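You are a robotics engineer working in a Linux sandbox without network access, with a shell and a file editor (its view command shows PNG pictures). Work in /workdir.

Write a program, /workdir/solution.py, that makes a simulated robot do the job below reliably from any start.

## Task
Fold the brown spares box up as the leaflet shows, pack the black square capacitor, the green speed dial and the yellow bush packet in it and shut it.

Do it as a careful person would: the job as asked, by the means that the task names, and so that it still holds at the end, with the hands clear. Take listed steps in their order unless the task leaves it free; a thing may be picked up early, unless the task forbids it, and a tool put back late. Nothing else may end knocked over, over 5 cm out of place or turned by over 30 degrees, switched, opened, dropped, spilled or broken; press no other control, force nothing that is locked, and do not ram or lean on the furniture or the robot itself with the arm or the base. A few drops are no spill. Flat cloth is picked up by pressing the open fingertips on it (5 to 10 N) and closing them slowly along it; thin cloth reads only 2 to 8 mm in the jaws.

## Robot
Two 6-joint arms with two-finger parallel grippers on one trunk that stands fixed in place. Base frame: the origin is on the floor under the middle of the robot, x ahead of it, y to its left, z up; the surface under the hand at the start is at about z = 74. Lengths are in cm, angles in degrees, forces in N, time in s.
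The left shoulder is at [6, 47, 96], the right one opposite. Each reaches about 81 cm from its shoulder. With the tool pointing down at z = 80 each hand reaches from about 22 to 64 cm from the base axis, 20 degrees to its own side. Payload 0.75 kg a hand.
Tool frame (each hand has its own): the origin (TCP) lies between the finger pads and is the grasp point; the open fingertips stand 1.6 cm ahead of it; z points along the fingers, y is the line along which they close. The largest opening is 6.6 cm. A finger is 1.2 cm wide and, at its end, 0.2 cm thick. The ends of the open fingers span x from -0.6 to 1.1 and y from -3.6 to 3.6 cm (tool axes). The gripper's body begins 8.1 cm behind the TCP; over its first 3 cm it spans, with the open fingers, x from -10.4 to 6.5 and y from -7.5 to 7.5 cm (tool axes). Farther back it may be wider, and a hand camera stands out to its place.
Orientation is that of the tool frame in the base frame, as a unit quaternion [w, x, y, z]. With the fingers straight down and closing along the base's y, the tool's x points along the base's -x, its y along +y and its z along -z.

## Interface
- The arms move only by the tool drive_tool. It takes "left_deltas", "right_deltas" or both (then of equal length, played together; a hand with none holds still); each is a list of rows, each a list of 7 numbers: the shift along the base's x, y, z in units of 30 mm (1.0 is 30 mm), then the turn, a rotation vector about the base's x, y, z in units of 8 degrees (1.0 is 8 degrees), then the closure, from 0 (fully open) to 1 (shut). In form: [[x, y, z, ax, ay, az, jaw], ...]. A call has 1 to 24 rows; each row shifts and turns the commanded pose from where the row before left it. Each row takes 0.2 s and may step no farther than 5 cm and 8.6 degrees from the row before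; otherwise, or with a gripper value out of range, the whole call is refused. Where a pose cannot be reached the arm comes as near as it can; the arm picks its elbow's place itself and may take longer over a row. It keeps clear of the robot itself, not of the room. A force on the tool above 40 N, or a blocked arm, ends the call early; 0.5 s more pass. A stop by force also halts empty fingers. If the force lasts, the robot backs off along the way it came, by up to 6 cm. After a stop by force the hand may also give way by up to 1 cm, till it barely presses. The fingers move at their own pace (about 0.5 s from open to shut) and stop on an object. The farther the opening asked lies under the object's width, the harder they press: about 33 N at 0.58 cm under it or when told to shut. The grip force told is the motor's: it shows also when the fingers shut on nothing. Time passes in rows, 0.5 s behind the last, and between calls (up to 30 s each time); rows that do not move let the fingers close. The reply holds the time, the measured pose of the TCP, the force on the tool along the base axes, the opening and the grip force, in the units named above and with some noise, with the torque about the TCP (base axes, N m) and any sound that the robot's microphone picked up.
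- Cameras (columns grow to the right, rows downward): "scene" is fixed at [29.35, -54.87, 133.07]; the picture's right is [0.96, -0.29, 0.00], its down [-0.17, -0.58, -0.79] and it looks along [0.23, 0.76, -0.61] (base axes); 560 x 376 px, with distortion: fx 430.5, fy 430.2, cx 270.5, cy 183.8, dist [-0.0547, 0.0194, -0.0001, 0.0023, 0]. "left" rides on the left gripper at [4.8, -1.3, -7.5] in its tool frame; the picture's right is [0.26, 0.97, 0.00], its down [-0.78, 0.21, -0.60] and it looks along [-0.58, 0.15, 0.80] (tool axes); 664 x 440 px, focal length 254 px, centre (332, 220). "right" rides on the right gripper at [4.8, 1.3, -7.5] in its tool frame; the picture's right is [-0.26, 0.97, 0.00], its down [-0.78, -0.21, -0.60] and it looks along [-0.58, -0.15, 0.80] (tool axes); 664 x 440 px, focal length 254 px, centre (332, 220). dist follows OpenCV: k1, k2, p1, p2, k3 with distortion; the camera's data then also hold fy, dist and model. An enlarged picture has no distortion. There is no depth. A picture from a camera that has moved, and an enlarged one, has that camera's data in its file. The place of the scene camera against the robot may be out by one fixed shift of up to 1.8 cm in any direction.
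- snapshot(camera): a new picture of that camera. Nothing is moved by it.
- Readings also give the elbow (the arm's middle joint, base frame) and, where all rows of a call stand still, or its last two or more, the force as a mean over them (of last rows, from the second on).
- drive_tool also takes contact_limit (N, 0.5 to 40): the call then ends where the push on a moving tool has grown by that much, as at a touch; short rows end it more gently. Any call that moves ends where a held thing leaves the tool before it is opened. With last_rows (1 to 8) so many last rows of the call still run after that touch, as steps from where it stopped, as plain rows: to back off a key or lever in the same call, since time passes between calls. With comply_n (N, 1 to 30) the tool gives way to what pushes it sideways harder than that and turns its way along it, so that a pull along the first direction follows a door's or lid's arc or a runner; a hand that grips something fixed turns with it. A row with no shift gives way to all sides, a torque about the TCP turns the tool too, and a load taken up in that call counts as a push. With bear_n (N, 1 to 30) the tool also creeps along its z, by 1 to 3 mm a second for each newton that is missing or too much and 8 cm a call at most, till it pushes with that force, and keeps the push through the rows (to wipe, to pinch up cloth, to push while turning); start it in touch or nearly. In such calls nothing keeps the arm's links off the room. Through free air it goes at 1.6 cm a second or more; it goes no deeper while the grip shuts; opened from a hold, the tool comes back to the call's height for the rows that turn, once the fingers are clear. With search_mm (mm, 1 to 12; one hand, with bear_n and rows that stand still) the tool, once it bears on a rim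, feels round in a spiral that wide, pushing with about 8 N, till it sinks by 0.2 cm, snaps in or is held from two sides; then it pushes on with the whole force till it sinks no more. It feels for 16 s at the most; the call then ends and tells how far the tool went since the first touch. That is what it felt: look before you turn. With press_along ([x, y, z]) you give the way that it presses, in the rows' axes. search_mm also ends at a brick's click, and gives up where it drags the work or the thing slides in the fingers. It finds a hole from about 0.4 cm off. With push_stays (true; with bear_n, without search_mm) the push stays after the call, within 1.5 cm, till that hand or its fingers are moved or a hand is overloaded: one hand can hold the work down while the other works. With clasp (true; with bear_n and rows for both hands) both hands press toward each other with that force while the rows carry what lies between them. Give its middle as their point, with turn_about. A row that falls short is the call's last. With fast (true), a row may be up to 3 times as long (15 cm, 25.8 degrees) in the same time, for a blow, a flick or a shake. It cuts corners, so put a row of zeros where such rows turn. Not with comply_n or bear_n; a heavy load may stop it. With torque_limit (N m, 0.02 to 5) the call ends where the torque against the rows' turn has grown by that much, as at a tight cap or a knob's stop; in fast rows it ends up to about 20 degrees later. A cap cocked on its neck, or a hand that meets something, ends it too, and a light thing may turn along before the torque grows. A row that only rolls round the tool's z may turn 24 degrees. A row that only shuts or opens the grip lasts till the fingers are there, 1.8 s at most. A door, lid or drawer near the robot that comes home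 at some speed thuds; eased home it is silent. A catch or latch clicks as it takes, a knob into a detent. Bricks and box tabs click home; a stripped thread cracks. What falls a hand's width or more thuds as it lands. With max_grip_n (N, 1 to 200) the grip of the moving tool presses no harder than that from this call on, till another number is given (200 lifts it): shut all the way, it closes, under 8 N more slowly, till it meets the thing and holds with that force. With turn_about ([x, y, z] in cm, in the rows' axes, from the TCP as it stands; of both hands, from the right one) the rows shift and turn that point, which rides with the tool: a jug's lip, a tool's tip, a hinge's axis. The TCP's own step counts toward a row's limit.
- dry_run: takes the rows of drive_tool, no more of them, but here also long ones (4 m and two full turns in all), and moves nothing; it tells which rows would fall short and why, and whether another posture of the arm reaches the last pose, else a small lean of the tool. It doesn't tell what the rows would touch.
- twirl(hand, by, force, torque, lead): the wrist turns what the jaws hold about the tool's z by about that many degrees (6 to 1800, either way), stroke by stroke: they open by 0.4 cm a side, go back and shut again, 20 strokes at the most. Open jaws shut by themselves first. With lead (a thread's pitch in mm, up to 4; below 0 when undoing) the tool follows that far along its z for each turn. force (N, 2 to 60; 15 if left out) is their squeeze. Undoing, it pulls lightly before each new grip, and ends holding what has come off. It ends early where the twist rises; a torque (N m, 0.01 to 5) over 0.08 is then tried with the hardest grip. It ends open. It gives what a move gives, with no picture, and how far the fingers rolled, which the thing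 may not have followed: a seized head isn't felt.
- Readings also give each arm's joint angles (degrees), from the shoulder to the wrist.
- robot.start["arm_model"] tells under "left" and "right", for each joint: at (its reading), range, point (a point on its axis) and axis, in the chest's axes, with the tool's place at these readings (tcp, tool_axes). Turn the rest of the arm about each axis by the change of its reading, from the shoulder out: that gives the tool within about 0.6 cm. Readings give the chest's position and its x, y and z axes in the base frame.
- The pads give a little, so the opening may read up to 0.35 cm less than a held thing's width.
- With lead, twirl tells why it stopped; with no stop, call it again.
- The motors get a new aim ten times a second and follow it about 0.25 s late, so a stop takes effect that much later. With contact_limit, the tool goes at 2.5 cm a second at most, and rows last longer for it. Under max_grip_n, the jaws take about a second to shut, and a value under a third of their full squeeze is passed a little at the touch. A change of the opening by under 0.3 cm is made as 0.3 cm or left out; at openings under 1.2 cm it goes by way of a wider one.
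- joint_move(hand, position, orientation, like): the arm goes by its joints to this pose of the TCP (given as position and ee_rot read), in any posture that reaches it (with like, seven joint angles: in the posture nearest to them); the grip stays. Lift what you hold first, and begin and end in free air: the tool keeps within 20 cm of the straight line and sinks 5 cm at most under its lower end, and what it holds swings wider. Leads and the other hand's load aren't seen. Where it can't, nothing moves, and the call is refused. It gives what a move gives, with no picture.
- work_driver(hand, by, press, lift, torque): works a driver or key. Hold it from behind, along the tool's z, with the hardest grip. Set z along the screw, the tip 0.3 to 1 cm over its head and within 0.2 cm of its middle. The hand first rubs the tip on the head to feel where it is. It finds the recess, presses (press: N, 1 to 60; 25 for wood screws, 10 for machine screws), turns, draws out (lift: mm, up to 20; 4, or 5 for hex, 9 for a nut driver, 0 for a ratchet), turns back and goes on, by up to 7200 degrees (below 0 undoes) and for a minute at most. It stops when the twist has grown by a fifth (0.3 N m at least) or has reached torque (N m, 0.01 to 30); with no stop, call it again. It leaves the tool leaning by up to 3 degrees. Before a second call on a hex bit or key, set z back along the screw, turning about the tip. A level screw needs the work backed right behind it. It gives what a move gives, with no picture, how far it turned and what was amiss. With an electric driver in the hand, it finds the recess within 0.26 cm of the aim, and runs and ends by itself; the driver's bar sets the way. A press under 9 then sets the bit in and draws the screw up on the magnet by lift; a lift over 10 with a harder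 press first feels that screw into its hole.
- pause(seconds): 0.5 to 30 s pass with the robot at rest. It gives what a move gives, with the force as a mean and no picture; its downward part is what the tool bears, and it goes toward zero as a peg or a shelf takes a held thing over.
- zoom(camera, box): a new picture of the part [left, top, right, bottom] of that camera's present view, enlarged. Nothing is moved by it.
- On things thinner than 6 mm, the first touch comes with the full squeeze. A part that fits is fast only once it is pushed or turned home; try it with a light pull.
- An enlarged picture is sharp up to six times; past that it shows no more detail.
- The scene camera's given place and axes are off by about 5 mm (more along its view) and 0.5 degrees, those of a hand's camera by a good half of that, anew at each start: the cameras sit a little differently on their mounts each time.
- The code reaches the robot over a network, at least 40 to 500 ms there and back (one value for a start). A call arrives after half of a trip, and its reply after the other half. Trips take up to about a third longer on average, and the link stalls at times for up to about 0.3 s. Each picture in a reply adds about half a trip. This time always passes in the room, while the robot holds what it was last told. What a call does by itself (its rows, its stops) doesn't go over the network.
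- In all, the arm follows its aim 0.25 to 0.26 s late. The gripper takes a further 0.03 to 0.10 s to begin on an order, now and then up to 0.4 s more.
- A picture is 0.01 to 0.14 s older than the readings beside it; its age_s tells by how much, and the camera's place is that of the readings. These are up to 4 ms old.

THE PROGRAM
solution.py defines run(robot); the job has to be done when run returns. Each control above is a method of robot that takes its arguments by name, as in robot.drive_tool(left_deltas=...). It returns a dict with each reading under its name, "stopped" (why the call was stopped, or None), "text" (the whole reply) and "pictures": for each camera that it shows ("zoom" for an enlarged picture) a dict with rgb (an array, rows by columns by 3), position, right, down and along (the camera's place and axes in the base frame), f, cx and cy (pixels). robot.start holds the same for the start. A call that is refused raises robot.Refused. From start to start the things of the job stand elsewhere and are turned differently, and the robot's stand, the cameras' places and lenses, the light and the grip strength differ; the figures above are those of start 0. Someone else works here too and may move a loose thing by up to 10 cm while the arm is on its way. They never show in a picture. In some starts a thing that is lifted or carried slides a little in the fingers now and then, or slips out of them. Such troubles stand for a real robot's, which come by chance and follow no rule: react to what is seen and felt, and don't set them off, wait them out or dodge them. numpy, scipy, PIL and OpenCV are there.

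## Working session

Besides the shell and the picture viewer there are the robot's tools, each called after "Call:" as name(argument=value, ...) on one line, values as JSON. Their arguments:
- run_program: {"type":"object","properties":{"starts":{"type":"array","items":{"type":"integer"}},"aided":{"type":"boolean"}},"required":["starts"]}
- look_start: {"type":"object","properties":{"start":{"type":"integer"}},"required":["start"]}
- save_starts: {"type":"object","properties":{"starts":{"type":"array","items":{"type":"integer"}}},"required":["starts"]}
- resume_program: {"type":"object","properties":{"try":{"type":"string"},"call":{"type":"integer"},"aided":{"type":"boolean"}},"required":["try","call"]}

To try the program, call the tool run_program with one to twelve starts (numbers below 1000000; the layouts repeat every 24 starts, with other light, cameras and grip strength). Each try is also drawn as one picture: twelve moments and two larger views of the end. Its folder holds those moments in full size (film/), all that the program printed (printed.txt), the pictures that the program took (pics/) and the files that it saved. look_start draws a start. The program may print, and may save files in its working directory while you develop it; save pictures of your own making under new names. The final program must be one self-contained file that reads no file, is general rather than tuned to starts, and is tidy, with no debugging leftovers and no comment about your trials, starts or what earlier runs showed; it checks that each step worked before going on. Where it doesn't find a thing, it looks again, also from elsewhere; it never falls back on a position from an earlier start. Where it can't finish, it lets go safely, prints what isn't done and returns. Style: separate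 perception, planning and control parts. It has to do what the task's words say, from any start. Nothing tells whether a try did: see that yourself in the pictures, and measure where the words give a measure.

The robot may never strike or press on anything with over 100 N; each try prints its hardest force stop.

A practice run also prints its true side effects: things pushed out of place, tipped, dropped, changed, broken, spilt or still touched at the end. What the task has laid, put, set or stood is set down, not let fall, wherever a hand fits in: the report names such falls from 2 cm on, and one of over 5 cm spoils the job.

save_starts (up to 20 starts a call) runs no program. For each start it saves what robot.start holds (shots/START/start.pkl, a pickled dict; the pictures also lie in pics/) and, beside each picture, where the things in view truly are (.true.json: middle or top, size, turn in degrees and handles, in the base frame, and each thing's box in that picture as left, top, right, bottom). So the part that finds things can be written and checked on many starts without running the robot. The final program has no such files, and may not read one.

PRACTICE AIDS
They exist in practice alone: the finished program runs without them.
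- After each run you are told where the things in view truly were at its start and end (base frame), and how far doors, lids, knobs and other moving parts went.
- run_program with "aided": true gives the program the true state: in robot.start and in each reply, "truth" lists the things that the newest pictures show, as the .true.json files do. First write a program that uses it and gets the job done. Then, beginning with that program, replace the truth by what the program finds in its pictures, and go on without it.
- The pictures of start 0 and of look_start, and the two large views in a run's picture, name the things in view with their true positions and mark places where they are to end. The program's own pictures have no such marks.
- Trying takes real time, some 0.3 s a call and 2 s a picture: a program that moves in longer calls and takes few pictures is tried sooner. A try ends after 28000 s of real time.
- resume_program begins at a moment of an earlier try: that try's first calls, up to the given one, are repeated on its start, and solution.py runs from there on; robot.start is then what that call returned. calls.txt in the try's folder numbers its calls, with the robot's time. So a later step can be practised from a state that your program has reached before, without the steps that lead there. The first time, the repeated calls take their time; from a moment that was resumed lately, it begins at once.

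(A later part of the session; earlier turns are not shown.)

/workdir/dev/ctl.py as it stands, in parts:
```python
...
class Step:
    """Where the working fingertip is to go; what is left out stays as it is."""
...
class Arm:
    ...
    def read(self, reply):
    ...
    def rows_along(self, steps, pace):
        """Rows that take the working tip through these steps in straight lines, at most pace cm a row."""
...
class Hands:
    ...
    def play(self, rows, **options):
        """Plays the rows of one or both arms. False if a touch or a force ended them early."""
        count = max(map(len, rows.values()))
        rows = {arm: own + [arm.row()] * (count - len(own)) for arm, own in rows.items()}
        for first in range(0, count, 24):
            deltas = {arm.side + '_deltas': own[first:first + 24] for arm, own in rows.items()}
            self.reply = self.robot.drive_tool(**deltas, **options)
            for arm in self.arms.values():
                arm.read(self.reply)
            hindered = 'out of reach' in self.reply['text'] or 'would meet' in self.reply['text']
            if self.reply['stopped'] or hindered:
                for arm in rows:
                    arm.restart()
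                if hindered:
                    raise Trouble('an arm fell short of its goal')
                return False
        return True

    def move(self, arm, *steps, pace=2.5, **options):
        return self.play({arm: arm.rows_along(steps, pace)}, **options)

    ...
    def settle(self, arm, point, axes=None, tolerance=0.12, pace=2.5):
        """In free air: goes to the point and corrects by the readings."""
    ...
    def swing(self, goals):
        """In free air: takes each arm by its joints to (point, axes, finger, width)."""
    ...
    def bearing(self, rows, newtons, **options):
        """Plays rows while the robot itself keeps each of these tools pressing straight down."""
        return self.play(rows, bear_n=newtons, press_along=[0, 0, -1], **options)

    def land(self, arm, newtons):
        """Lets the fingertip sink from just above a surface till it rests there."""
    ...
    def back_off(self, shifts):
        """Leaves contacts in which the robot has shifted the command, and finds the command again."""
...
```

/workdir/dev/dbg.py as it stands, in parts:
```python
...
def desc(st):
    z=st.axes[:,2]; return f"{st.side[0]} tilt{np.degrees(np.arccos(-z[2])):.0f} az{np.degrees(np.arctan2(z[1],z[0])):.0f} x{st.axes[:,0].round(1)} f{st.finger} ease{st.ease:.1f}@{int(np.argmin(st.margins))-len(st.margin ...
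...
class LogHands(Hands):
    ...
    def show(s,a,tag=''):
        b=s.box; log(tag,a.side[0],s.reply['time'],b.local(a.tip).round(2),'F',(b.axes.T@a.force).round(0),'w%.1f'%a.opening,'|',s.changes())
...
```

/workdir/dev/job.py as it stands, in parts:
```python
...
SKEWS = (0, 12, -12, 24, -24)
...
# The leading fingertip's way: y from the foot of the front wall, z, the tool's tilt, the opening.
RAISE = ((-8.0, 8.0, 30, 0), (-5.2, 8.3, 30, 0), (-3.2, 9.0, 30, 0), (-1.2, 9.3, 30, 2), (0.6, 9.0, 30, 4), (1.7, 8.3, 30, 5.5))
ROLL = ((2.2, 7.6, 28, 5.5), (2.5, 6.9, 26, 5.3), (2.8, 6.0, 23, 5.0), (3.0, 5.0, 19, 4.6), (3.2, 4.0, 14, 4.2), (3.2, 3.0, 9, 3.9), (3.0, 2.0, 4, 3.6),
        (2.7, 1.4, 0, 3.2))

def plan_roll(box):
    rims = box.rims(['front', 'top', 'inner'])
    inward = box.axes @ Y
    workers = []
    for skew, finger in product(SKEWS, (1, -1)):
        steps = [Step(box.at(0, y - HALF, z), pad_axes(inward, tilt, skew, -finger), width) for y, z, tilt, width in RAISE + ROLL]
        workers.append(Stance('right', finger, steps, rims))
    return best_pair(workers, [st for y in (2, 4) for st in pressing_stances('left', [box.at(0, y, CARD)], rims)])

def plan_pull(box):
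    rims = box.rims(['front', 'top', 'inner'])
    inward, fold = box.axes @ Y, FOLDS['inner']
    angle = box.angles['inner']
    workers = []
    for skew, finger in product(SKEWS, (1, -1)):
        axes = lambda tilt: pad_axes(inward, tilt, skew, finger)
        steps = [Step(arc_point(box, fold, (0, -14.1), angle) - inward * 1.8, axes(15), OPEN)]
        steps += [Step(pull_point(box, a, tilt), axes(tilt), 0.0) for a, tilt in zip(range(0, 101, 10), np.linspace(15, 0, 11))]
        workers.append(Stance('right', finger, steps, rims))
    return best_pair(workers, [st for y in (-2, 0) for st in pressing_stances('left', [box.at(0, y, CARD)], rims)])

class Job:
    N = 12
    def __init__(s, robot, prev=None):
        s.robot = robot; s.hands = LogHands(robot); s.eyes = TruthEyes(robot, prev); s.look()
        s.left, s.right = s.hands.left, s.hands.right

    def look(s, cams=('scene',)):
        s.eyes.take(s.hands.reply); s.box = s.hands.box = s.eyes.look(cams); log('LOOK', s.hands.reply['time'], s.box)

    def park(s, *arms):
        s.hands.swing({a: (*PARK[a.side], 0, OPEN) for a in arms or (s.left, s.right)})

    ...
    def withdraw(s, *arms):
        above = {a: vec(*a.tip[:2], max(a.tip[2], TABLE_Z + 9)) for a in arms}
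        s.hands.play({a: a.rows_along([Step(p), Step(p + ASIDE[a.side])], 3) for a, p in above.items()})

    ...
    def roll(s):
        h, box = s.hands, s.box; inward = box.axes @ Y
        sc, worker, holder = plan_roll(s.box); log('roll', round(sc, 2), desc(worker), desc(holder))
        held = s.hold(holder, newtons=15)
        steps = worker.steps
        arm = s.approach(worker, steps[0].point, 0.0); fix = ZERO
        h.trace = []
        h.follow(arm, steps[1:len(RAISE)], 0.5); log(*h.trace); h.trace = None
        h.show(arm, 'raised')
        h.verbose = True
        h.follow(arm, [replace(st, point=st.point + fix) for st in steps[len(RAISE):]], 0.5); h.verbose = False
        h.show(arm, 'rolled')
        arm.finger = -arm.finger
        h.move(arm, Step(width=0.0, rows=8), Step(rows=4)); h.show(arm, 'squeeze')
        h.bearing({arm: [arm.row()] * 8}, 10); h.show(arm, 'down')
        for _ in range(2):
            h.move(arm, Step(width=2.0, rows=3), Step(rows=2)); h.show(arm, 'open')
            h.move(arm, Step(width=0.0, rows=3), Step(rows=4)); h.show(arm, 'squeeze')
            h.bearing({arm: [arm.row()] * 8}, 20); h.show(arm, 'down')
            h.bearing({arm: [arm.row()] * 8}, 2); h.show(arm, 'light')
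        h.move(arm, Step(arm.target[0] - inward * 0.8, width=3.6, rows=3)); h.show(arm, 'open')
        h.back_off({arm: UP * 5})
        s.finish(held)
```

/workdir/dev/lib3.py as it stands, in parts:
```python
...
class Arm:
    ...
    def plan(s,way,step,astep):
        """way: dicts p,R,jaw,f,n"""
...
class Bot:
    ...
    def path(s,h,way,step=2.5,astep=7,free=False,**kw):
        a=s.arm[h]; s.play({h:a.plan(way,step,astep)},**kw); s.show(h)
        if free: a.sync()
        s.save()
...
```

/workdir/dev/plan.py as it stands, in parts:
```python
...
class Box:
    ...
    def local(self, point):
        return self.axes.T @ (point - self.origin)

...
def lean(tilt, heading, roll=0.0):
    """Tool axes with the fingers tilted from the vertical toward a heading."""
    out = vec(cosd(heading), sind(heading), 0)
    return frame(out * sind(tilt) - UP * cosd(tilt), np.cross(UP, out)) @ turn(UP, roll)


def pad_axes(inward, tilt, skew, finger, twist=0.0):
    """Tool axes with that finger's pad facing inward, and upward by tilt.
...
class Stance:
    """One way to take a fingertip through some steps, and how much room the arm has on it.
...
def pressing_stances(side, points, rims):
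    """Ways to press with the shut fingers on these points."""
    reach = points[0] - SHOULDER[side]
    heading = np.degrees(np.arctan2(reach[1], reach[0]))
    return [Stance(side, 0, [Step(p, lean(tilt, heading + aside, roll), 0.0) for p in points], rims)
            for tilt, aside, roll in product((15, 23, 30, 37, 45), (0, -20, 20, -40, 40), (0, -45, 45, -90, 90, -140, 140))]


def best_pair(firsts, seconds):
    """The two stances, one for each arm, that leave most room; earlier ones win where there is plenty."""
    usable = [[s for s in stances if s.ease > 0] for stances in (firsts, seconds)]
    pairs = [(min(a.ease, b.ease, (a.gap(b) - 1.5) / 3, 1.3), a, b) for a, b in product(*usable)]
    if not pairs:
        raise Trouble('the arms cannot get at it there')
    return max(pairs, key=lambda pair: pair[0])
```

```bash
cd /workdir
python - <<'E'
s=open('/workdir/dev/job.py').read()
s=s.replace("class Job:",'''def present_stance(arm, rims):
    return Stance(arm.side, arm.finger, [Step(arm.tip, arm.axes, arm.width)], rims)

def plan_lock(box, clamp):
    rims = box.rims(['front', 'top', 'inner'])
    stances = [Stance('left', 0, [Step(box.at(x, -HALF - 0.4, 5.6), lean(tilt, box.yaw - 90 + aside, roll), 0.0)], rims)
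               for tilt, aside, x, roll in product((50, 55, 45), (0, 15, 30, -15), (6, -6), (0, 180))]
    clamp.ease = 2
    return best_pair(stances, [clamp])

class Job:''')
s+='''
    def lock(s):
        h, box = s.hands, s.box
        h.move(s.right, Step(width=0.0, rows=5), max_grip_n=6); h.show(s.right, 'eased'); log(h.reply['right_grasp_force'])
        sc, presser, _ = plan_lock(box, present_stance(s.right, box.rims())); log('lock', round(sc, 2), desc(presser), box.local(presser.steps[0].point))
        arm = s.left
        h.back_off({arm: UP * 7})
        h.move(arm, Step(arm.tip + box.axes @ vec(0, 3, 3)), Step(axes=presser.axes))
        point = presser.steps[0].point
        h.move(arm, Step(point + box.axes @ vec(0, 8, 4)), Step(point + UP * 3), pace=2)
        h.settle(arm, point + UP * 1.2, tolerance=0.2)
        h.land(arm, 3); h.show(arm, 'landed')
        for N in (10, 16, 22, 27):
            h.bearing({arm: arm.rows_along([Step(push=-UP * N * 0.7, rows=8)], 1)}, N); h.show(arm, 'N%d' % N)
        h.back_off({arm: UP * 4}); h.show(arm, 'off')
        h.move(s.right, Step(width=3.0, rows=5), max_grip_n=200); h.show(s.right, 'open')
        h.back_off({s.right: UP * 7})
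        h.move(arm, Step(arm.tip + box.axes @ vec(0, 8, 4)))
        s.withdraw(s.right); s.park(); s.look(('scene', 'left', 'right'))
'''
open('/workdir/dev/job.py','w').write(s)
E
dev/C 053_start20 967
cat > solution.py <<'E'
import sys; sys.path.insert(0,'/workdir/dev')
from job import *
def run(robot):
    j=Job(robot,'053_start20')
    j.lock()
E
```

```text
541 966.1 s drive_tool
542 968.5 s drive_tool
```

Call:
resume_program(try="053_start20", call=542, aided=true)

```text
start 20: the program crashed; ended at 971 s after 2 calls; force stops 0; side effects: parcel is still touched; parcel front is still touched; parcel inner is still touched; picture: runs/054_start20/film.png
truly, at the start (base frame, cm): brown spares box middle [32.2, 10.9, 74.1], turned -4.0 degrees; black square capacitor middle [59.7, 26.1, 74.9], turned -129.0 degrees; brown spares box inside top [32.2, 11.0, 74.3], turned -4.0 degrees; green speed dial middle [59.6, 6.0, 74.9], turned 142.0 degrees; yellow bush packet middle [53.8, 14.3, 74.9], turned 174.0 degrees; brown spares box inner wall middle [31.0, -5.8, 74.1], turned to -0.0 degrees (shut 90.0, open 0.0); brown spares box wall top middle [31.2, -2.9, 74.1], turned to -0.0 degrees (shut 90.0, open 0.0); brown spares box front wall middle [31.4, 0.1, 74.1], turned to -0.0 degrees (shut 90.0, open 0.0); brown spares box right front ear middle [42.2, -0.7, 74.1], turned to -0.0 degrees (shut 90.0, open 0.0); brown spares box left front ear middle [20.7, 1.0, 74.1], turned to -0.0 degrees (shut 90.0, open 0.0); brown spares box right side middle [43.0, 10.1, 74.1], turned to -0.0 degrees (shut 90.0, open 0.0); brown spares box right lid wing middle [43.6, 31.5, 74.1], turned to 0.0 degrees (shut 90.0, open 0.0); brown spares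 box lid middle [33.8, 31.9, 74.1], turned to 0.0 degrees (shut 90.0, open 0.0); small folded blue t-shirt middle [40.0, -32.0, 77.1], turned -89.0 degrees; brown spares box right back ear middle [43.8, 20.8, 74.1], turned to 0.0 degrees (shut 90.0, open 0.0); brown spares box back wall middle [33.0, 21.7, 74.1], turned to -0.0 degrees (shut 90.0, open 0.0)
truly, at the end (base frame, cm): brown spares box middle [38.6, 9.3, 74.1], turned 6.0 degrees; black square capacitor middle [59.7, 26.1, 74.9], turned -129.0 degrees; brown spares box inside top [38.6, 9.5, 74.3], turned 6.0 degrees; green speed dial middle [59.6, 6.0, 74.9], turned 142.0 degrees; yellow bush packet middle [54.3, 14.3, 74.9], turned 178.0 degrees; brown spares box inner wall middle [39.3, 1.8, 77.2], turned to 119.6 degrees (shut 90.0, open 0.0); brown spares box front wall middle [39.4, 1.2, 76.8], turned to 90.5 degrees (shut 90.0, open 0.0); brown spares box wall top middle [39.4, 1.5, 79.6], turned to 59.7 degrees (shut 90.0, open 0.0); brown spares box back wall middle [37.5, 20.1, 74.1], turned to 0.0 degrees (shut 90.0, open 0.0); brown spares box left back ear middle [32.5, 16.5, 76.9], turned to 91.9 degrees (shut 90.0, open 0.0); brown spares box right back ear middle [43.2, 17.3, 76.9], turned to 95.9 degrees (shut 90.0, open 0.0); brown spares box left front ear middle [34.1, 1.0, 76.9], turned to 90.0 degrees (shut 90.0, open 0.0); brown spares box left side middle [30.4, 8.5, 76.8], turned to 87.8 degrees (shut 90.0, open 0.0); brown spares box right side middle [46.8, 10.1, 76.8], turned to 87.8 degrees (shut 90.0, open 0.0); brown spares box lid middle [36.5, 30.3, 74.1], turned to -0.0 degrees (shut 90.0, open 0.0); brown spares box left lid wing middle [26.8, 29.7, 74.2], turned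 to 0.1 degrees (shut 90.0, open 0.0)
truly, parts that move: brown spares box inner wall turns from 90 (shut) to 0 (open) degrees: -0 at the start, -0 to 123 on the way, 119.6 at the end; brown spares box wall top turns from 90 (shut) to 0 (open) degrees: -0 at the start, -0 to 59.7 on the way, 59.7 at the end; brown spares box front wall turns from 90 (shut) to 0 (open) degrees: -0 at the start, -0 to 91 on the way, 90.5 at the end; brown spares box right front ear turns from 90 (shut) to 0 (open) degrees: -0 at the start, -0 to 92.7 on the way, 90 at the end; brown spares box left front ear turns from 90 (shut) to 0 (open) degrees: -0 at the start, -0 to 93.6 on the way, 90 at the end; brown spares box right side turns from 90 (shut) to 0 (open) degrees: -0 at the start, -0 to 87.8 on the way, 87.8 at the end; brown spares box right lid wing turns from 90 (shut) to 0 (open) degrees: 0 at the start, 0 to 0.1 on the way, 0.1 at the end; brown spares box lid turns from 90 (shut) to 0 (open) degrees: 0 at the start, 0 to 0 on the way, -0 at the end
Traceback (most recent call last):
  File "solution.py", line 5, in run
    j.lock()
    ~~~~~~^^
  File "/workdir/dev/job.py", line 293, in lock
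    h.move(s.right, Step(width=0.0, rows=5), max_grip_n=6); h.show(s.right, 'eased'); log(h.reply['right_grasp_force'])
    ~~~~~~^^^^^^^^^^^^^^^^^^^^^^^^^^^^^^^^^^^^^^^^^^^^^^^^
  File "/workdir/dev/ctl.py", line 167, in move
    return self.play({arm: arm.rows_along(steps, pace)}, **options)
           ~~~~~~~~~^^^^^^^^^^^^^^^^^^^^^^^^^^^^^^^^^^^^^^^^^^^^^^^
  File "/workdir/dev/dbg.py", line 30, in play
    try: ok=super().play(rows,**o)
            ~~~~~~~~~~~~^^^^^^^^^^
  File "/workdir/dev/ctl.py", line 162, in play
    raise Trouble('an arm fell short of its goal')
ctl.Trouble: an arm fell short of its goal
```

```bash
cd /workdir; dev/L 1 300
```

```text
## runs/054_start20
LOOK 968.5 box(38.6,9.3,6) front=90 top=59 inner=120 ns=88 nfe=90 nbe=92 fs=88 ffe=90 fbe=96
TXT 970.6 ["right hand out of reach, approached as far as the arm can: row 1 (row 1: the arm can't take that pose from this posture; short by 0.0 cm and 3.0 degrees)"]
    h.move(s.right, Step(width=0.0, rows=5), max_grip_n=6); h.show(s.right, 'eased'); log(h.reply['right_grasp_force'])
    ~~~~~~^^^^^^^^^^^^^^^^^^^^^^^^^^^^^^^^^^^^^^^^^^^^^^^^
  File "/workdir/dev/ctl.py", line 167, in move
    return self.play({arm: arm.rows_along(steps, pace)}, **options)
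```

```bash
cd /workdir; grep -h -o "TXT.*" runs/*/log.txt | sed 's/[0-9][0-9.]*/N/g' | sort | uniq -c | sort -rn | cut -c1-330 | head -20
python - <<'E'
s=open('/workdir/dev/ctl.py').read()
s=s.replace("""            hindered = 'out of reach' in self.reply['text'] or 'would meet' in self.reply['text']
""","""            hindered = any(float(cm) > 1.5 or float(degrees) > 8 for cm, degrees in
                           re.findall(r'short by ([\\d.]+) cm and ([\\d.]+) degrees', self.reply['text']))
""")
s="import re\n"+s
open('/workdir/dev/ctl.py','w').write(s)
E
```

```text
     32 TXT N ["left joints allow a turn about the tool's z of: [N, -N]"]
     20 TXT N ["right joints allow a turn about the tool's z of: [N, -N]"]
      9 TXT N ["left joints allow a turn about the tool's z of: [N, -N]", "right joints allow a turn about the tool's z of: [N, -N]"]
      7 TXT ['stops so far: N, the hardest at N N']
      5 TXT ['left hand out of reach, approached as far as the arm can: row N (row N: joint N at its end (N is at the shoulder); short by N cm and N degrees)']
      5 TXT N ['stopped in row N (right hand): the force on the tool passed its limit at N N (the readings are from after the stop); the commanded pose is now the measured one']
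      5 TXT N ['stopped in row N (left hand): the force on the tool passed its limit at N N (the readings are from after the stop); the commanded pose is now the measured one']
      3 TXT N ["left hand out of reach, approached as far as the arm can: row N (row N: the arm would meet the robot's body; short by N cm and N degrees)"]
      2 TXT ["left hand out of reach, approached as far as the arm can: row N (row N: the arm would meet the robot's body; short by N cm and N degrees)"]
      2 TXT N ['left hand out of reach, approached as far as the arm can: row N (row N: the arm would meet the other arm; short by N cm and N degrees)']
      1 TXT ['stops so far: N, the hardest at N N', 'stopped in row N (right hand): the force on the tool passed its limit at N N (the readings are from after the stop); the commanded pose is now the measured one']
      1 TXT ["right hand out of reach, approached as far as the arm can: row N (row N: the arm would meet the robot's body; short by N cm and N degrees)"]
      1 TXT N ['stopped in row N (right hand): the held thing left the tool; the commanded pose is now the measured one']
      1 TXT N ["right hand out of reach, approached as far as the arm can: row N (row N: the arm can't take that pose from this posture; short by N cm and N degrees)"]
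```

Call:
resume_program(try="053_start20", call=542, aided=true)

```text
start 20: the program crashed; ended at 973 s after 3 calls; force stops 0; side effects: parcel front is still touched; parcel inner is still touched; picture: runs/055_start20/film.png
truly, at the start (base frame, cm): brown spares box middle [32.2, 10.9, 74.1], turned -4.0 degrees; black square capacitor middle [59.7, 26.1, 74.9], turned -129.0 degrees; brown spares box inside top [32.2, 11.0, 74.3], turned -4.0 degrees; green speed dial middle [59.6, 6.0, 74.9], turned 142.0 degrees; yellow bush packet middle [53.8, 14.3, 74.9], turned 174.0 degrees; brown spares box inner wall middle [31.0, -5.8, 74.1], turned to -0.0 degrees (shut 90.0, open 0.0); brown spares box wall top middle [31.2, -2.9, 74.1], turned to -0.0 degrees (shut 90.0, open 0.0); brown spares box front wall middle [31.4, 0.1, 74.1], turned to -0.0 degrees (shut 90.0, open 0.0); brown spares box right front ear middle [42.2, -0.7, 74.1], turned to -0.0 degrees (shut 90.0, open 0.0); brown spares box left front ear middle [20.7, 1.0, 74.1], turned to -0.0 degrees (shut 90.0, open 0.0); brown spares box right side middle [43.0, 10.1, 74.1], turned to -0.0 degrees (shut 90.0, open 0.0); brown spares box right lid wing middle [43.6, 31.5, 74.1], turned to 0.0 degrees (shut 90.0, open 0.0); brown spares box lid middle [33.8, 31.9, 74.1], turned to 0.0 degrees (shut 90.0, open 0.0); small folded blue t-shirt middle [40.0, -32.0, 77.1], turned -89.0 degrees; brown spares box right back ear middle [43.8, 20.8, 74.1], turned to 0.0 degrees (shut 90.0, open 0.0); brown spares box back wall middle [33.0, 21.7, 74.1], turned to -0.0 degrees (shut 90.0, open 0.0)
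truly, at the end (base frame, cm): brown spares box middle [38.5, 9.3, 74.2], turned 6.0 degrees; black square capacitor middle [59.7, 26.1, 74.9], turned -129.0 degrees; brown spares box inside top [38.5, 9.5, 74.4], turned 6.0 degrees; green speed dial middle [59.6, 6.0, 74.9], turned 142.0 degrees; yellow bush packet middle [54.3, 14.3, 74.9], turned 178.0 degrees; brown spares box inner wall middle [39.3, 1.8, 77.2], turned to 119.3 degrees (shut 90.0, open 0.0); brown spares box front wall middle [39.3, 1.2, 76.8], turned to 90.5 degrees (shut 90.0, open 0.0); brown spares box wall top middle [39.3, 1.5, 79.6], turned to 60.2 degrees (shut 90.0, open 0.0); brown spares box right front ear middle [44.6, 2.1, 76.9], turned to 90.0 degrees (shut 90.0, open 0.0); brown spares box left back ear middle [32.4, 16.4, 77.0], turned to 91.9 degrees (shut 90.0, open 0.0); brown spares box right back ear middle [43.0, 17.3, 77.0], turned to 95.9 degrees (shut 90.0, open 0.0); brown spares box back wall middle [37.4, 20.1, 74.2], turned to -0.6 degrees (shut 90.0, open 0.0); brown spares box left side middle [30.3, 8.4, 76.9], turned to 87.9 degrees (shut 90.0, open 0.0); brown spares box right side middle [46.7, 10.1, 76.9], turned to 87.9 degrees (shut 90.0, open 0.0); brown spares box lid middle [36.3, 30.3, 74.2], turned to 0.0 degrees (shut 90.0, open 0.0); brown spares box left lid wing middle [26.6, 29.6, 74.2], turned to 0.1 degrees (shut 90.0, open 0.0)
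truly, parts that move: brown spares box inner wall turns from 90 (shut) to 0 (open) degrees: -0 at the start, -0 to 120.5 on the way, 119.3 at the end; brown spares box wall top turns from 90 (shut) to 0 (open) degrees: -0 at the start, -0 to 60.2 on the way, 60.2 at the end; brown spares box front wall turns from 90 (shut) to 0 (open) degrees: -0 at the start, -0 to 90.5 on the way, 90.5 at the end; brown spares box right front ear turns from 90 (shut) to 0 (open) degrees: -0 at the start, -0 to 90 on the way, 90 at the end; brown spares box left front ear turns from 90 (shut) to 0 (open) degrees: -0 at the start, -0 to -0 on the way, -0 at the end; brown spares box right side turns from 90 (shut) to 0 (open) degrees: -0 at the start, -0 to 87.9 on the way, 87.9 at the end; brown spares box right lid wing turns from 90 (shut) to 0 (open) degrees: 0 at the start, 0 to 0 on the way, 0 at the end; brown spares box lid turns from 90 (shut) to 0 (open) degrees: 0 at the start, 0 to 0 on the way, 0 at the end
Traceback (most recent call last):
  File "solution.py", line 5, in run
    j.lock()
    ~~~~~~^^
  File "/workdir/dev/job.py", line 297, in lock
    h.move(arm, Step(arm.tip + box.axes @ vec(0, 3, 3)), Step(axes=presser.axes))
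    ~~~~~~^^^^^^^^^^^^^^^^^^^^^^^^^^^^^^^^^^^^^^^^^^^^^^^^^^^^^^^^^^^^^^^^^^^^^^^
  File "/workdir/dev/ctl.py", line 169, in move
    return self.play({arm: arm.rows_along(steps, pace)}, **options)
                           ~~~~~~~~~~~~~~^^^^^^^^^^^^^
  File "/workdir/dev/ctl.py", line 116, in rows_along
    q = self.solve(p0 + (p1 - p0) * share, rotation(spin * share) @ R0, self.offset)
  File "/workdir/dev/ctl.py", line 85, in solve
    raise Trouble(f'the {self.side} hand cannot reach {np.round(point, 1)}')
ctl.Trouble: the left hand cannot reach [37.5 17.  83. ]
```

```bash
cd /workdir; dev/L 1 200
```

```text
## runs/055_start20
LOOK 968.5 box(38.6,9.3,6) front=90 top=59 inner=120 ns=88 nfe=81 nbe=92 fs=88 ffe=90 fbe=96
TXT 970.6 ["right hand out of reach, approached as far as the arm can: row 1 (row 1: the arm can't take that pose from this posture; short by 0.0 cm and 3.0 degrees)"]
eased r 970.6 [ 1.2  -7.79  2.05] F [2. 2. 5.] w0.9 | IW=120 FW=90 WT=60 RFE=90 LBE=92 RBE=96 LS=88 RS=88 box[38.6,9.3] y6.0
8.6
lock -0.21 l tilt55 az-99 x[ 0.1  0.6 -0.8] f0 ease0.2@-1 [ 6.   -8.55  5.6 ]
    h.move(arm, Step(arm.tip + box.axes @ vec(0, 3, 3)), Step(axes=presser.axes))
    ~~~~~~^^^^^^^^^^^^^^^^^^^^^^^^^^^^^^^^^^^^^^^^^^^^^^^^^^^^^^^^^^^^^^^^^^^^^^^
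  File "/workdir/dev/ctl.py", line 169, in move
    return self.play({arm: arm.rows_along(steps, pace)}, **options)
```

```bash
cd /workdir/dev; cat > t.py <<'E'
from job import *
for b in (Box(38.6,9.3,6),Box(42,4,0),Box(40,4,0)):
    b.angles.update({'front':90,'top':60,'inner':120,'near side':88,'far side':88,'near front ear':90,'far front ear':90,'near back ear':92,'far back ear':92})
    rims=b.rims(['front','top','inner']); inward=b.axes@Y
    W=[]
    for x,skew,finger in product((0,-3,3),SKEWS,(1,-1)):
        st=Stance('right',finger,[Step(b.at(x,-HALF+0.8,1.5),pad_axes(inward,0,skew,-finger),0.9)],rims); st.tag=(x,skew,finger); W.append(st)
    P=[]
    for tilt,aside,x,roll in product((50,55,45,37),(0,15,30,45,-15),(6,-6),(0,180)):
        st=Stance('left',0,[Step(b.at(x,-HALF-0.4,5.6),lean(tilt,b.yaw-90+aside,roll),0.0)],rims); st.tag=(tilt,aside,x,roll); P.append(st)
    R=sorted([(min(w.ease,p.ease,(w.gap(p)-1.5)/3),w.tag,p.tag,round(w.ease,1),round(p.ease,1),int(np.argmin(p.margins)),round(w.gap(p),1)) for w in W for p in P if w.ease>0 and p.ease>0],reverse=True)
    print(b)
    for r in R[:7]: print(round(r[0],2),*r[1:])
    r=[r for r in R if r[1]==(0,12,1) or r[1]==(0,-12,1)][:3]
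    for r in r: print('  ',round(r[0],2),*r[1:])
E
python t.py | sed 's/np.float64//g'
```

```text
box(38.6,9.3,6) front=90 top=60 inner=120 ns=88 nfe=90 nbe=92 fs=88 ffe=90 fbe=92
0.57 (0, -24, -1) (50, -15, 6, 0) 0.6 0.6 6 4.4
0.57 (0, -24, -1) (45, -15, 6, 180) 0.6 0.6 6 4.4
0.57 (0, -24, -1) (45, -15, 6, 0) 0.6 1.1 6 4.2
0.57 (0, -24, -1) (37, -15, 6, 180) 0.6 1.6 6 4.1
0.57 (0, -24, -1) (37, -15, 6, 0) 0.6 1.7 6 3.9
0.45 (-3, 0, -1) (45, -15, 6, 180) 0.7 0.6 6 2.8
0.44 (-3, 0, -1) (50, -15, 6, 0) 0.7 0.6 6 2.8
   -0.16 (0, -12, 1) (55, -15, 6, 0) 1.0 0.2 6 1.0
   -0.39 (0, -12, 1) (50, -15, 6, 0) 1.0 0.6 6 0.3
   -0.54 (0, -12, 1) (55, 30, -6, 180) 1.0 0.7 2 -0.1
box(42.0,4.0,0) front=90 top=60 inner=120 ns=88 nfe=90 nbe=92 fs=88 ffe=90 fbe=92
0.66 (3, 0, 1) (55, 45, -6, 180) 0.7 1.1 6 4.7
0.66 (3, 0, 1) (55, 45, -6, 0) 0.7 1.2 6 4.5
0.66 (3, 0, 1) (50, 45, -6, 180) 0.7 1.1 3 4.2
0.66 (3, 0, 1) (50, 45, -6, 0) 0.7 1.1 3 4.1
0.66 (3, 0, 1) (45, 45, -6, 180) 0.7 0.9 3 3.8
0.66 (3, 0, 1) (45, 45, -6, 0) 0.7 0.9 3 3.7
0.54 (3, 0, 1) (37, 45, -6, 180) 0.7 1.3 3 3.1
   0.37 (0, 12, 1) (55, 45, -6, 180) 0.4 1.1 6 3.7
   0.37 (0, 12, 1) (55, 45, -6, 0) 0.4 1.2 6 4.0
   0.37 (0, 12, 1) (50, 45, -6, 180) 0.4 1.1 3 3.2
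box(40.0,4.0,0) front=90 top=60 inner=120 ns=88 nfe=90 nbe=92 fs=88 ffe=90 fbe=92
0.83 (0, 12, 1) (55, 45, -6, 0) 0.9 1.2 6 4.0
0.73 (0, 12, 1) (55, 45, -6, 180) 0.9 1.1 4 3.7
0.69 (0, 12, 1) (50, 45, -6, 0) 0.9 1.2 3 3.6
0.66 (3, 0, 1) (55, 45, -6, 180) 0.7 1.1 4 4.7
0.66 (3, 0, 1) (55, 45, -6, 0) 0.7 1.2 6 4.5
0.66 (3, 0, 1) (50, 45, -6, 180) 0.7 1.1 4 4.2
0.66 (3, 0, 1) (50, 45, -6, 0) 0.7 1.2 3 4.1
   0.83 (0, 12, 1) (55, 45, -6, 0) 0.9 1.2 6 4.0
   0.73 (0, 12, 1) (55, 45, -6, 180) 0.9 1.1 4 3.7
   0.69 (0, 12, 1) (50, 45, -6, 0) 0.9 1.2 3 3.6
```

```bash
cd /workdir; python - <<'E'
s=open('/workdir/dev/job.py').read()
a=s.index("def plan_roll"); b=s.index("def plan_pull")
s=s[:a]+'''def plan_roll(box):
    rims = box.rims(['front', 'top', 'inner'])
    inward = box.axes @ Y
    holders = [st for y in (2, 4) for st in pressing_stances('left', [box.at(0, y, CARD)], rims)]
    pressers = [Stance('left', 0, [Step(box.at(x, -HALF - 0.4, 5.6), lean(tilt, box.yaw - 90 + aside, roll), 0.0)], rims)
                for tilt, aside, x, roll in product((50, 55, 45), (0, 15, 30, 45, -15), (6, -6), (0, 180))]
    plans = []
    for x, skew, finger in product((0, 2, -2), SKEWS, (1, -1)):
        steps = [Step(box.at(x, y - HALF, z), pad_axes(inward, tilt, skew, -finger), width) for y, z, tilt, width in RAISE + ROLL]
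        worker = Stance('right', finger, steps, rims)
        if worker.ease > 0:
            clamp = Stance('right', finger, [Step(box.at(x, 0.8 - HALF, 1.5), steps[-1].axes, 0.9)], rims)
            (a, _, holder), (b, _, presser) = best_pair([worker], holders), best_pair([clamp], pressers)
            plans.append((min(a, b), worker, holder, presser))
    return max(plans, key=lambda plan: plan[0])

'''+s[b:]
a=s.index("def present_stance"); b=s.index("class Job:")
s=s[:a]+s[b:]
s=s.replace("sc, worker, holder = plan_roll(s.box); log('roll', round(sc, 2), desc(worker), desc(holder))","sc, worker, holder, presser = plan_roll(s.box); log('roll', round(sc, 2), desc(worker), desc(holder), desc(presser), box.local(presser.steps[0].point))")
a=s.index("        h.bearing({arm: [arm.row()] * 8}, 10); h.show(arm, 'down')"); b=s.index("        h.move(arm, Step(point + box.axes @ vec(0, 8, 4))")
s=s[:a]+'''        s.lock(presser)

    def lock(s, presser):
        h, box = s.hands, s.box
        h.move(s.right, Step(width=0.0, rows=5), max_grip_n=6); h.show(s.right, 'eased'); log(h.reply['right_grasp_force'])
        arm = s.left
        h.back_off({arm: UP * 7})
        point = presser.steps[0].point; away = -presser.axes[:, 2] * vec(1, 1, 0)
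        h.move(arm, Step(box.at(0, 10, 11)))
        h.swing({arm: (point + away * 14 + UP * 6, presser.axes, 0, 0.0)})
'''+s[b:]
s=s.replace("h.move(arm, Step(point + box.axes @ vec(0, 8, 4)), Step(point + UP * 3), pace=2)","h.move(arm, Step(point + away * 3 + UP * 2.5), pace=2)")
s=s.replace("h.move(arm, Step(arm.tip + box.axes @ vec(0, 8, 4)))","h.move(arm, Step(arm.tip + away * 10 + UP * 3))")
s=s.replace("""        h.back_off({s.right: UP * 7})
        h.move(arm, Step(arm.tip + away * 10 + UP * 3))
""","""        h.move(arm, Step(arm.tip + away * 10 + UP * 3))
        h.back_off({s.right: UP * 7})
""")
open('/workdir/dev/job.py','w').write(s)
E
cat > solution.py <<'E'
import sys; sys.path.insert(0,'/workdir/dev')
from job import *
def run(robot):
    j=Job(robot,'051_start20')
    j.roll()
E
```

```text
(no output)
```

Call:
resume_program(try="051_start20", call=514, aided=true)

```text
start 20: the program ran to its end; ended at 1008 s after 49 calls; force stops 0; side effects: none; picture: runs/056_start20/film.png
truly, at the start (base frame, cm): brown spares box middle [32.2, 10.9, 74.1], turned -4.0 degrees; black square capacitor middle [59.7, 26.1, 74.9], turned -129.0 degrees; brown spares box inside top [32.2, 11.0, 74.3], turned -4.0 degrees; green speed dial middle [59.6, 6.0, 74.9], turned 142.0 degrees; yellow bush packet middle [53.8, 14.3, 74.9], turned 174.0 degrees; brown spares box inner wall middle [31.0, -5.8, 74.1], turned to -0.0 degrees (shut 90.0, open 0.0); brown spares box wall top middle [31.2, -2.9, 74.1], turned to -0.0 degrees (shut 90.0, open 0.0); brown spares box front wall middle [31.4, 0.1, 74.1], turned to -0.0 degrees (shut 90.0, open 0.0); brown spares box right front ear middle [42.2, -0.7, 74.1], turned to -0.0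 degrees (shut 90.0, open 0.0); brown spares box left front ear middle [20.7, 1.0, 74.1], turned to -0.0 degrees (shut 90.0, open 0.0); brown spares box right side middle [43.0, 10.1, 74.1], turned to -0.0 degrees (shut 90.0, open 0.0); brown spares box right lid wing middle [43.6, 31.5, 74.1], turned to 0.0 degrees (shut 90.0, open 0.0); brown spares box lid middle [33.8, 31.9, 74.1], turned to 0.0 degrees (shut 90.0, open 0.0); small folded blue t-shirt middle [40.0, -32.0, 77.1], turned -89.0 degrees; brown spares box right back ear middle [43.8, 20.8, 74.1], turned to 0.0 degrees (shut 90.0, open 0.0); brown spares box back wall middle [33.0, 21.7, 74.1], turned to -0.0 degrees (shut 90.0, open 0.0)
truly, at the end (base frame, cm): brown spares box middle [39.7, 1.6, 74.2], turned 4.0 degrees; black square capacitor middle [59.7, 26.1, 74.9], turned -129.0 degrees; brown spares box inside top [39.7, 1.8, 74.3], turned 4.0 degrees; green speed dial middle [59.6, 6.0, 74.9], turned 142.0 degrees; yellow bush packet middle [54.3, 14.3, 74.9], turned 178.0 degrees; brown spares box inner wall middle [40.4, -7.4, 79.9], turned to 69.6 degrees (shut 90.0, open 0.0); brown spares box wall top middle [40.6, -9.9, 78.6], turned to 38.0 degrees (shut 90.0, open 0.0); brown spares box left front ear middle [34.8, -7.0, 77.1], turned to 82.3 degrees (shut 90.0, open 0.0); brown spares box front wall middle [40.4, -8.2, 76.2], turned to 51.2 degrees (shut 90.0, open 0.0); brown spares box lid flap middle [37.5, 32.5, 74.2], turned to 0.5 degrees (shut 90.0, open 0.0); brown spares box right front ear middle [46.0, -6.3, 77.2], turned to 80.7 degrees (shut 90.0, open 0.0); brown spares box lid middle [38.2, 22.7, 74.2], turned to -0.1 degrees (shut 90.0, open 0.0); brown spares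 box left lid wing middle [28.5, 22.3, 74.2], turned to 0.1 degrees (shut 90.0, open 0.0); brown spares box left side middle [31.3, 1.0, 76.8], turned to 83.7 degrees (shut 90.0, open 0.0); small folded blue t-shirt middle [40.0, -32.0, 77.1], turned -89.0 degrees; small folded grey t-shirt middle [40.3, -31.6, 75.0], turned -91.0 degrees
truly, parts that move: brown spares box inner wall turns from 90 (shut) to 0 (open) degrees: -0 at the start, -0 to 123.4 on the way, 69.6 at the end; brown spares box wall top turns from 90 (shut) to 0 (open) degrees: -0 at the start, -0 to 68.7 on the way, 38 at the end; brown spares box front wall turns from 90 (shut) to 0 (open) degrees: -0 at the start, -0 to 91 on the way, 51.2 at the end; brown spares box right front ear turns from 90 (shut) to 0 (open) degrees: -0 at the start, -0 to 92.9 on the way, 80.7 at the end; brown spares box left front ear turns from 90 (shut) to 0 (open) degrees: -0 at the start, -0 to 93.3 on the way, 82.3 at the end; brown spares box right side turns from 90 (shut) to 0 (open) degrees: -0 at the start, -0 to 88.3 on the way, 82 at the end; brown spares box right lid wing turns from 90 (shut) to 0 (open) degrees: 0 at the start, 0 to 0.1 on the way, 0.1 at the end; brown spares box lid turns from 90 (shut) to 0 (open) degrees: 0 at the start, -0.8 to 0.1 on the way, -0.1 at the end
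```

```bash
cd /workdir; dev/L 1 230
```

```text
## runs/056_start20
LOOK 919.2 box(38.5,9.5,6) front=47 top=1 inner=19 ns=84 nfe=81 nbe=92 fs=81 ffe=79 fbe=96
roll 0.39 r tilt38 az54 x[ 0.9 -0.1  0.4] f-1 ease0.7@-24 l tilt37 az-86 x[-1.  -0.1 -0. ] f0 ease0.7@-1 l tilt45 az-99 x[-0.1 -0.7  0.7] f0 ease0.5@-1 [ 6.   -8.55  5.6 ]
hold l 935.2 [0.29 3.6  0.48] F [-1.  1. 14.] w0.0 | RBE=96 LBE=92 RS=81 LS=84 RFE=79 LFE=81 FW=47 WT=1 IW=19 box[38.7,9.2] y6.0
(-13.6,8.2)[IW=20 WT=2 FW=53 RFE=80 RS=80 LS=82 LFE=82] (-11.7,8.9)[FW=64 RFE=83 RS=78 LS=81 LFE=84] (-9.7,9.2)[IW=22 FW=76 RFE=86 LFE=86 LS=80] (-7.9,9.1)[IW=23 WT=3 FW=87 RFE=89 LFE=89] (-6.7,8.5)[WT=7 IW=34 FW=90 RFE=91 LFE=90]
raised r 951.1 [ 2.33 -6.7   8.53] F [-3. -4.  4.] w5.5 | 
 r 952.5 [ 2.35 -6.02  7.83] F [-3. -5.  4.] w5.5 | WT=11 IW=45 FW=91 RFE=92 LFE=92
 r 953.6 [ 2.37 -5.68  7.09] F [-4. -4.  5.] w5.5 | WT=14 IW=57 RFE=93 LFE=93
 r 954.9 [ 2.46 -5.51  6.27] F [-3. -6.  8.] w5.2 | WT=12 IW=78 RFE=92
 r 956.4 [ 2.73 -5.01  5.88] F [-4. -7. 12.] w4.6 | WT=11 IW=86 RS=79
 r 957.9 [ 3.02 -4.52  5.08] F [-6. -8. 19.] w4.4 | IW=96 RFE=91 LFE=92 RS=80
 r 959.7 [ 3.14 -4.64  4.37] F [ -8. -14.  24.] w4.1 | IW=104 WT=14 LFE=91 RS=82 LS=82 box[38.8,9.2] y6.0
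 r 961.6 [ 3.34 -4.84  3.64] F [ -8. -12.  25.] w3.8 | IW=109 WT=19 RS=83 LS=83
 r 963.2 [ 3.46 -5.21  2.94] F [ -7. -11.  25.] w3.4 | IW=112 WT=27 FW=90 RS=84 LS=84
rolled r 963.2 [ 3.46 -5.21  2.94] F [ -7. -11.  25.] w3.4 | 
squeeze r 966.3 [ 3.36 -8.16  2.24] F [6. 4. 9.] w0.8 | IW=123 FW=91 WT=55 RFE=90 LFE=90 RS=87 LS=87
eased r 968.0 [ 3.2  -8.23  2.05] F [5. 5. 6.] w0.9 | IW=120 FW=90 WT=59 RS=88 LS=88 box[38.7,9.1] y6.0
6.2
landed l 983.5 [ 5.72 -9.19  6.11] F [-3.  0.  4.] w0.0 | IW=119 WT=61 box[38.6,9.0] y5.0
N10 l 985.8 [ 5.77 -9.57  6.03] F [-2.  0. 14.] w0.0 | IW=116 WT=64 BW=-2 LID=-1 box[38.6,8.9,74.4] y5.0 t2
N16 l 988.2 [ 5.74 -9.49  5.96] F [-1. -1. 19.] w0.0 | IW=114 WT=66 box[38.6,8.9] y6.0
N22 l 990.5 [ 5.74 -9.52  5.95] F [-4.  1. 26.] w0.0 | BW=-1 box[38.6,8.8] y6.0
N27 l 992.8 [ 5.71 -9.62  5.9 ] F [-3.  2. 33.] w0.0 | IW=113 WT=67 box[38.6,8.8,74.3] y5.0 t1
off l 994.6 [ 5.66 -9.56  7.72] F [-0. -1. -3.] w0.0 | IW=111 WT=69 box[38.5,8.8,74.3] y5.0 t1
open r 996.3 [ 2.77 -9.05  0.45] F [-4. -8.  9.] w3.0 | IW=101 FW=88 WT=55 box[38.6,8.8] y5.0
LOOK 1006.6 box(39.7,1.6,4) front=51 top=38 inner=70 ns=84 nfe=82 nbe=92 fs=81 ffe=81 fbe=96
```

```bash
cd /workdir
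python - <<'E'
s=open('/workdir/dev/job.py').read()
a=s.index("RAISE = ("); b=s.index("def plan_roll")
s=s[:a]+'''RAISE = ((-8.0, 6.5, 30, 0), (-5.0, 6.5, 30, 0), (-3.0, 6.9, 30, 0), (-1.0, 7.2, 30, 2), (0.4, 7.2, 30, 4), (1.2, 7.2, 30, 4.5))
ROLL = ((1.9, 7.1, 30, 4.5), (2.5, 6.9, 30, 5.0), (2.9, 6.4, 28, 5.3), (3.1, 5.8, 23, 5.0), (3.2, 5.0, 19, 4.6), (3.2, 4.0, 14, 4.2), (3.2, 3.0, 9, 3.9), (3.0, 2.0, 4, 3.6),
        (2.7, 1.4, 0, 3.2))

'''+s[b:]
s=s.replace("        s.lock(presser)\n","        return presser\n")
open('/workdir/dev/job.py','w').write(s)
E
```

```text
(no output)
```

Call:
resume_program(try="051_start20", call=514, aided=true)

```text
start 20: the program crashed; ended at 963 s after 28 calls; force stops 1, the hardest at 40 N; side effects: parcel is still touched; parcel front is still touched; parcel inner is still touched; picture: runs/057_start20/film.png
truly, at the start (base frame, cm): brown spares box middle [32.2, 10.9, 74.1], turned -4.0 degrees; black square capacitor middle [59.7, 26.1, 74.9], turned -129.0 degrees; brown spares box inside top [32.2, 11.0, 74.3], turned -4.0 degrees; green speed dial middle [59.6, 6.0, 74.9], turned 142.0 degrees; yellow bush packet middle [53.8, 14.3, 74.9], turned 174.0 degrees; brown spares box inner wall middle [31.0, -5.8, 74.1], turned to -0.0 degrees (shut 90.0, open 0.0); brown spares box wall top middle [31.2, -2.9, 74.1], turned to -0.0 degrees (shut 90.0, open 0.0); brown spares box front wall middle [31.4, 0.1, 74.1], turned to -0.0 degrees (shut 90.0, open 0.0); brown spares box right front ear middle [42.2, -0.7, 74.1], turned to -0.0 degrees (shut 90.0, open 0.0); brown spares box left front ear middle [20.7, 1.0, 74.1], turned to -0.0 degrees (shut 90.0, open 0.0); brown spares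 box right side middle [43.0, 10.1, 74.1], turned to -0.0 degrees (shut 90.0, open 0.0); brown spares box right lid wing middle [43.6, 31.5, 74.1], turned to 0.0 degrees (shut 90.0, open 0.0); brown spares box lid middle [33.8, 31.9, 74.1], turned to 0.0 degrees (shut 90.0, open 0.0); small folded blue t-shirt middle [40.0, -32.0, 77.1], turned -89.0 degrees; brown spares box right back ear middle [43.8, 20.8, 74.1], turned to 0.0 degrees (shut 90.0, open 0.0); brown spares box back wall middle [33.0, 21.7, 74.1], turned to -0.0 degrees (shut 90.0, open 0.0)
truly, at the end (base frame, cm): brown spares box middle [38.9, 9.3, 74.1], turned 7.0 degrees; black square capacitor middle [59.7, 26.1, 74.9], turned -129.0 degrees; brown spares box inside top [38.9, 9.5, 74.3], turned 7.0 degrees; green speed dial middle [59.6, 6.0, 74.9], turned 142.0 degrees; yellow bush packet middle [54.3, 14.3, 74.9], turned 178.0 degrees; brown spares box wall top middle [39.8, 1.7, 79.8], turned to 24.4 degrees (shut 90.0, open 0.0); brown spares box inner wall middle [39.5, 4.4, 79.9], turned to 66.7 degrees (shut 90.0, open 0.0); brown spares box right front ear middle [45.5, 3.2, 77.2], turned to 108.2 degrees (shut 90.0, open 0.0); brown spares box front wall middle [39.9, 1.4, 76.8], turned to 93.0 degrees (shut 90.0, open 0.0); brown spares box right back ear middle [43.7, 17.5, 77.3], turned to 95.9 degrees (shut 90.0, open 0.0); brown spares box back wall middle [37.7, 20.1, 74.1], turned to 0.0 degrees (shut 90.0, open 0.0); brown spares box left back ear middle [32.4, 16.3, 77.3], turned to 91.9 degrees (shut 90.0, open 0.0); brown spares box left front ear middle [33.9, 1.8, 77.2], turned to 109.4 degrees (shut 90.0, open 0.0); brown spares box right side middle [47.5, 10.3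, 76.8], turned to 80.1 degrees (shut 90.0, open 0.0); brown spares box left side middle [30.4, 8.3, 76.8], turned to 80.4 degrees (shut 90.0, open 0.0); brown spares box lid middle [36.4, 30.3, 74.2], turned to -0.0 degrees (shut 90.0, open 0.0)
truly, parts that move: brown spares box inner wall turns from 90 (shut) to 0 (open) degrees: -0 at the start, -0 to 66.7 on the way, 66.7 at the end; brown spares box wall top turns from 90 (shut) to 0 (open) degrees: -0 at the start, -0 to 27.9 on the way, 24.4 at the end; brown spares box front wall turns from 90 (shut) to 0 (open) degrees: -0 at the start, -0 to 94.1 on the way, 93 at the end; brown spares box right front ear turns from 90 (shut) to 0 (open) degrees: -0 at the start, -0 to 109.1 on the way, 108.2 at the end; brown spares box left front ear turns from 90 (shut) to 0 (open) degrees: -0 at the start, -0 to 115.5 on the way, 109.4 at the end; brown spares box right side turns from 90 (shut) to 0 (open) degrees: -0 at the start, -0 to 81.4 on the way, 80.1 at the end; brown spares box right lid wing turns from 90 (shut) to 0 (open) degrees: 0 at the start, 0 to 0.1 on the way, 0.1 at the end; brown spares box lid turns from 90 (shut) to 0 (open) degrees: 0 at the start, 0 to 0 on the way, -0 at the end
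Traceback (most recent call last):
  File "solution.py", line 5, in run
    j.roll()
    ~~~~~~^^
  File "/workdir/dev/job.py", line 274, in roll
    h.follow(arm, [replace(st, point=st.point + fix) for st in steps[len(RAISE):]], 0.5); h.verbose = False
    ~~~~~~~~^^^^^^^^^^^^^^^^^^^^^^^^^^^^^^^^^^^^^^^^^^^^^^^^^^^^^^^^^^^^^^^^^^^^^^^^^^^^
  File "/workdir/dev/ctl.py", line 176, in follow
    raise Trouble(f'the {arm.side} hand met something hard')
ctl.Trouble: the right hand met something hard
```

```bash
cd /workdir; dev/L 1 330 | tail -n +4
```

```text
hold l 934.5 [0.25 3.61 0.44] F [-3.  3. 14.] w0.0 | RBE=96 LBE=92 RS=81 LS=84 RFE=79 LFE=81 FW=47 WT=1 IW=19 box[38.7,9.2] y6.0
(-13.2,6.6)[FW=56 RFE=81 RS=80 LFE=82 LS=82] (-11.3,6.8)[IW=21 WT=2 FW=65 RFE=83 LFE=84 RS=78 LS=81] (-9.4,7.2)[FW=82 RFE=87 LFE=88 LS=80] (-8.1,7.2)[WT=4 IW=23 FW=91 RFE=91 LFE=91] (-7.5,7.1)[WT=8 IW=31 FW=93 RFE=102 LFE=106 RS=77]
raised r 952.0 [ 2.55 -7.49  7.12] F [-4. -7.  4.] w4.5 | 
 r 953.2 [ 2.76 -7.05  7.04] F [-5. -8.  4.] w4.5 | WT=12 IW=38 FW=94 RFE=106 LFE=111
 r 954.8 [ 2.97 -6.47  7.  ] F [-2. -7.  3.] w5.0 | WT=14 IW=45 RFE=108 LFE=116
 r 956.4 [ 3.08 -5.96  6.76] F [-4. -7.  5.] w5.3 | WT=22 IW=48 RFE=109 LFE=114 LS=79
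 r 957.5 [ 3.29 -5.52  6.49] F [-6. -9. 11.] w5.0 | WT=28 IW=51 RFE=108 LFE=113
 r 958.8 [ 3.59 -5.15  6.37] F [ -8. -12.  18.] w4.6 | IW=54 RFE=109 RS=78
 r 960.3 [ 3.98 -4.63  6.18] F [ -9. -13.  26.] w4.3 | WT=27 IW=59 LFE=112 RS=79 box[38.8,9.2] y6.0
 r 961.4 [ 4.12 -4.52  6.06] F [-12. -17.  29.] w4.0 | WT=26 IW=63 RS=80 LS=80
TXT 962.7 ['stopped in row 3 (right hand): the force on the tool passed its limit at 40 N (the readings are from after the stop); the commanded pose is now the measured one']
 r 962.7 [ 4.34 -4.55  6.1 ] F [1. 2. 5.] w3.8 | WT=24 IW=67 RFE=108 FW=93 LFE=110 box[38.9,9.3] y7.0
    h.follow(arm, [replace(st, point=st.point + fix) for st in steps[len(RAISE):]], 0.5); h.verbose = False
    ~~~~~~~~^^^^^^^^^^^^^^^^^^^^^^^^^^^^^^^^^^^^^^^^^^^^^^^^^^^^^^^^^^^^^^^^^^^^^^^^^^^^
  File "/workdir/dev/ctl.py", line 176, in follow
    raise Trouble(f'the {arm.side} hand met something hard')
```

```bash
cd /workdir; dev/C 056_start20 985
cat > solution.py <<'E'
import sys; sys.path.insert(0,'/workdir/dev')
from job import *
def run(robot):
    j=s=Job(robot,'056_start20'); h=j.hands; l,r=j.left,j.right; box=j.box
    l.width=r.width=0; inward=box.axes@Y
    h.bearing({l:l.rows_along([Step(push=-UP*18+inward*6,rows=8)],1)},28,push_stays=True); h.show(l,'N28')
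    for w,g in ((1.3,6),(0,3),(1.3,6),(0,6),(1.6,6),(0,3),(1.2,6),(0,15)):
        h.move(r,Step(width=w),Step(rows=8),max_grip_n=g); h.show(r,f'w{w} g{g} {h.reply["right_grasp_force"]} {l.force.round()}')
    h.bearing({r:[r.row()]*12},28); h.show(r,'slide')
    for w,g in ((1.3,6),(0,3)):
        h.move(r,Step(width=w),Step(rows=8),max_grip_n=g); h.show(r,f'w{w} g{g} {h.reply["right_grasp_force"]} {l.force.round()}')
    robot.snapshot(camera='left');robot.snapshot(camera='right')
E
```

```text
550 983.5 s drive_tool
551 985.8 s drive_tool
```

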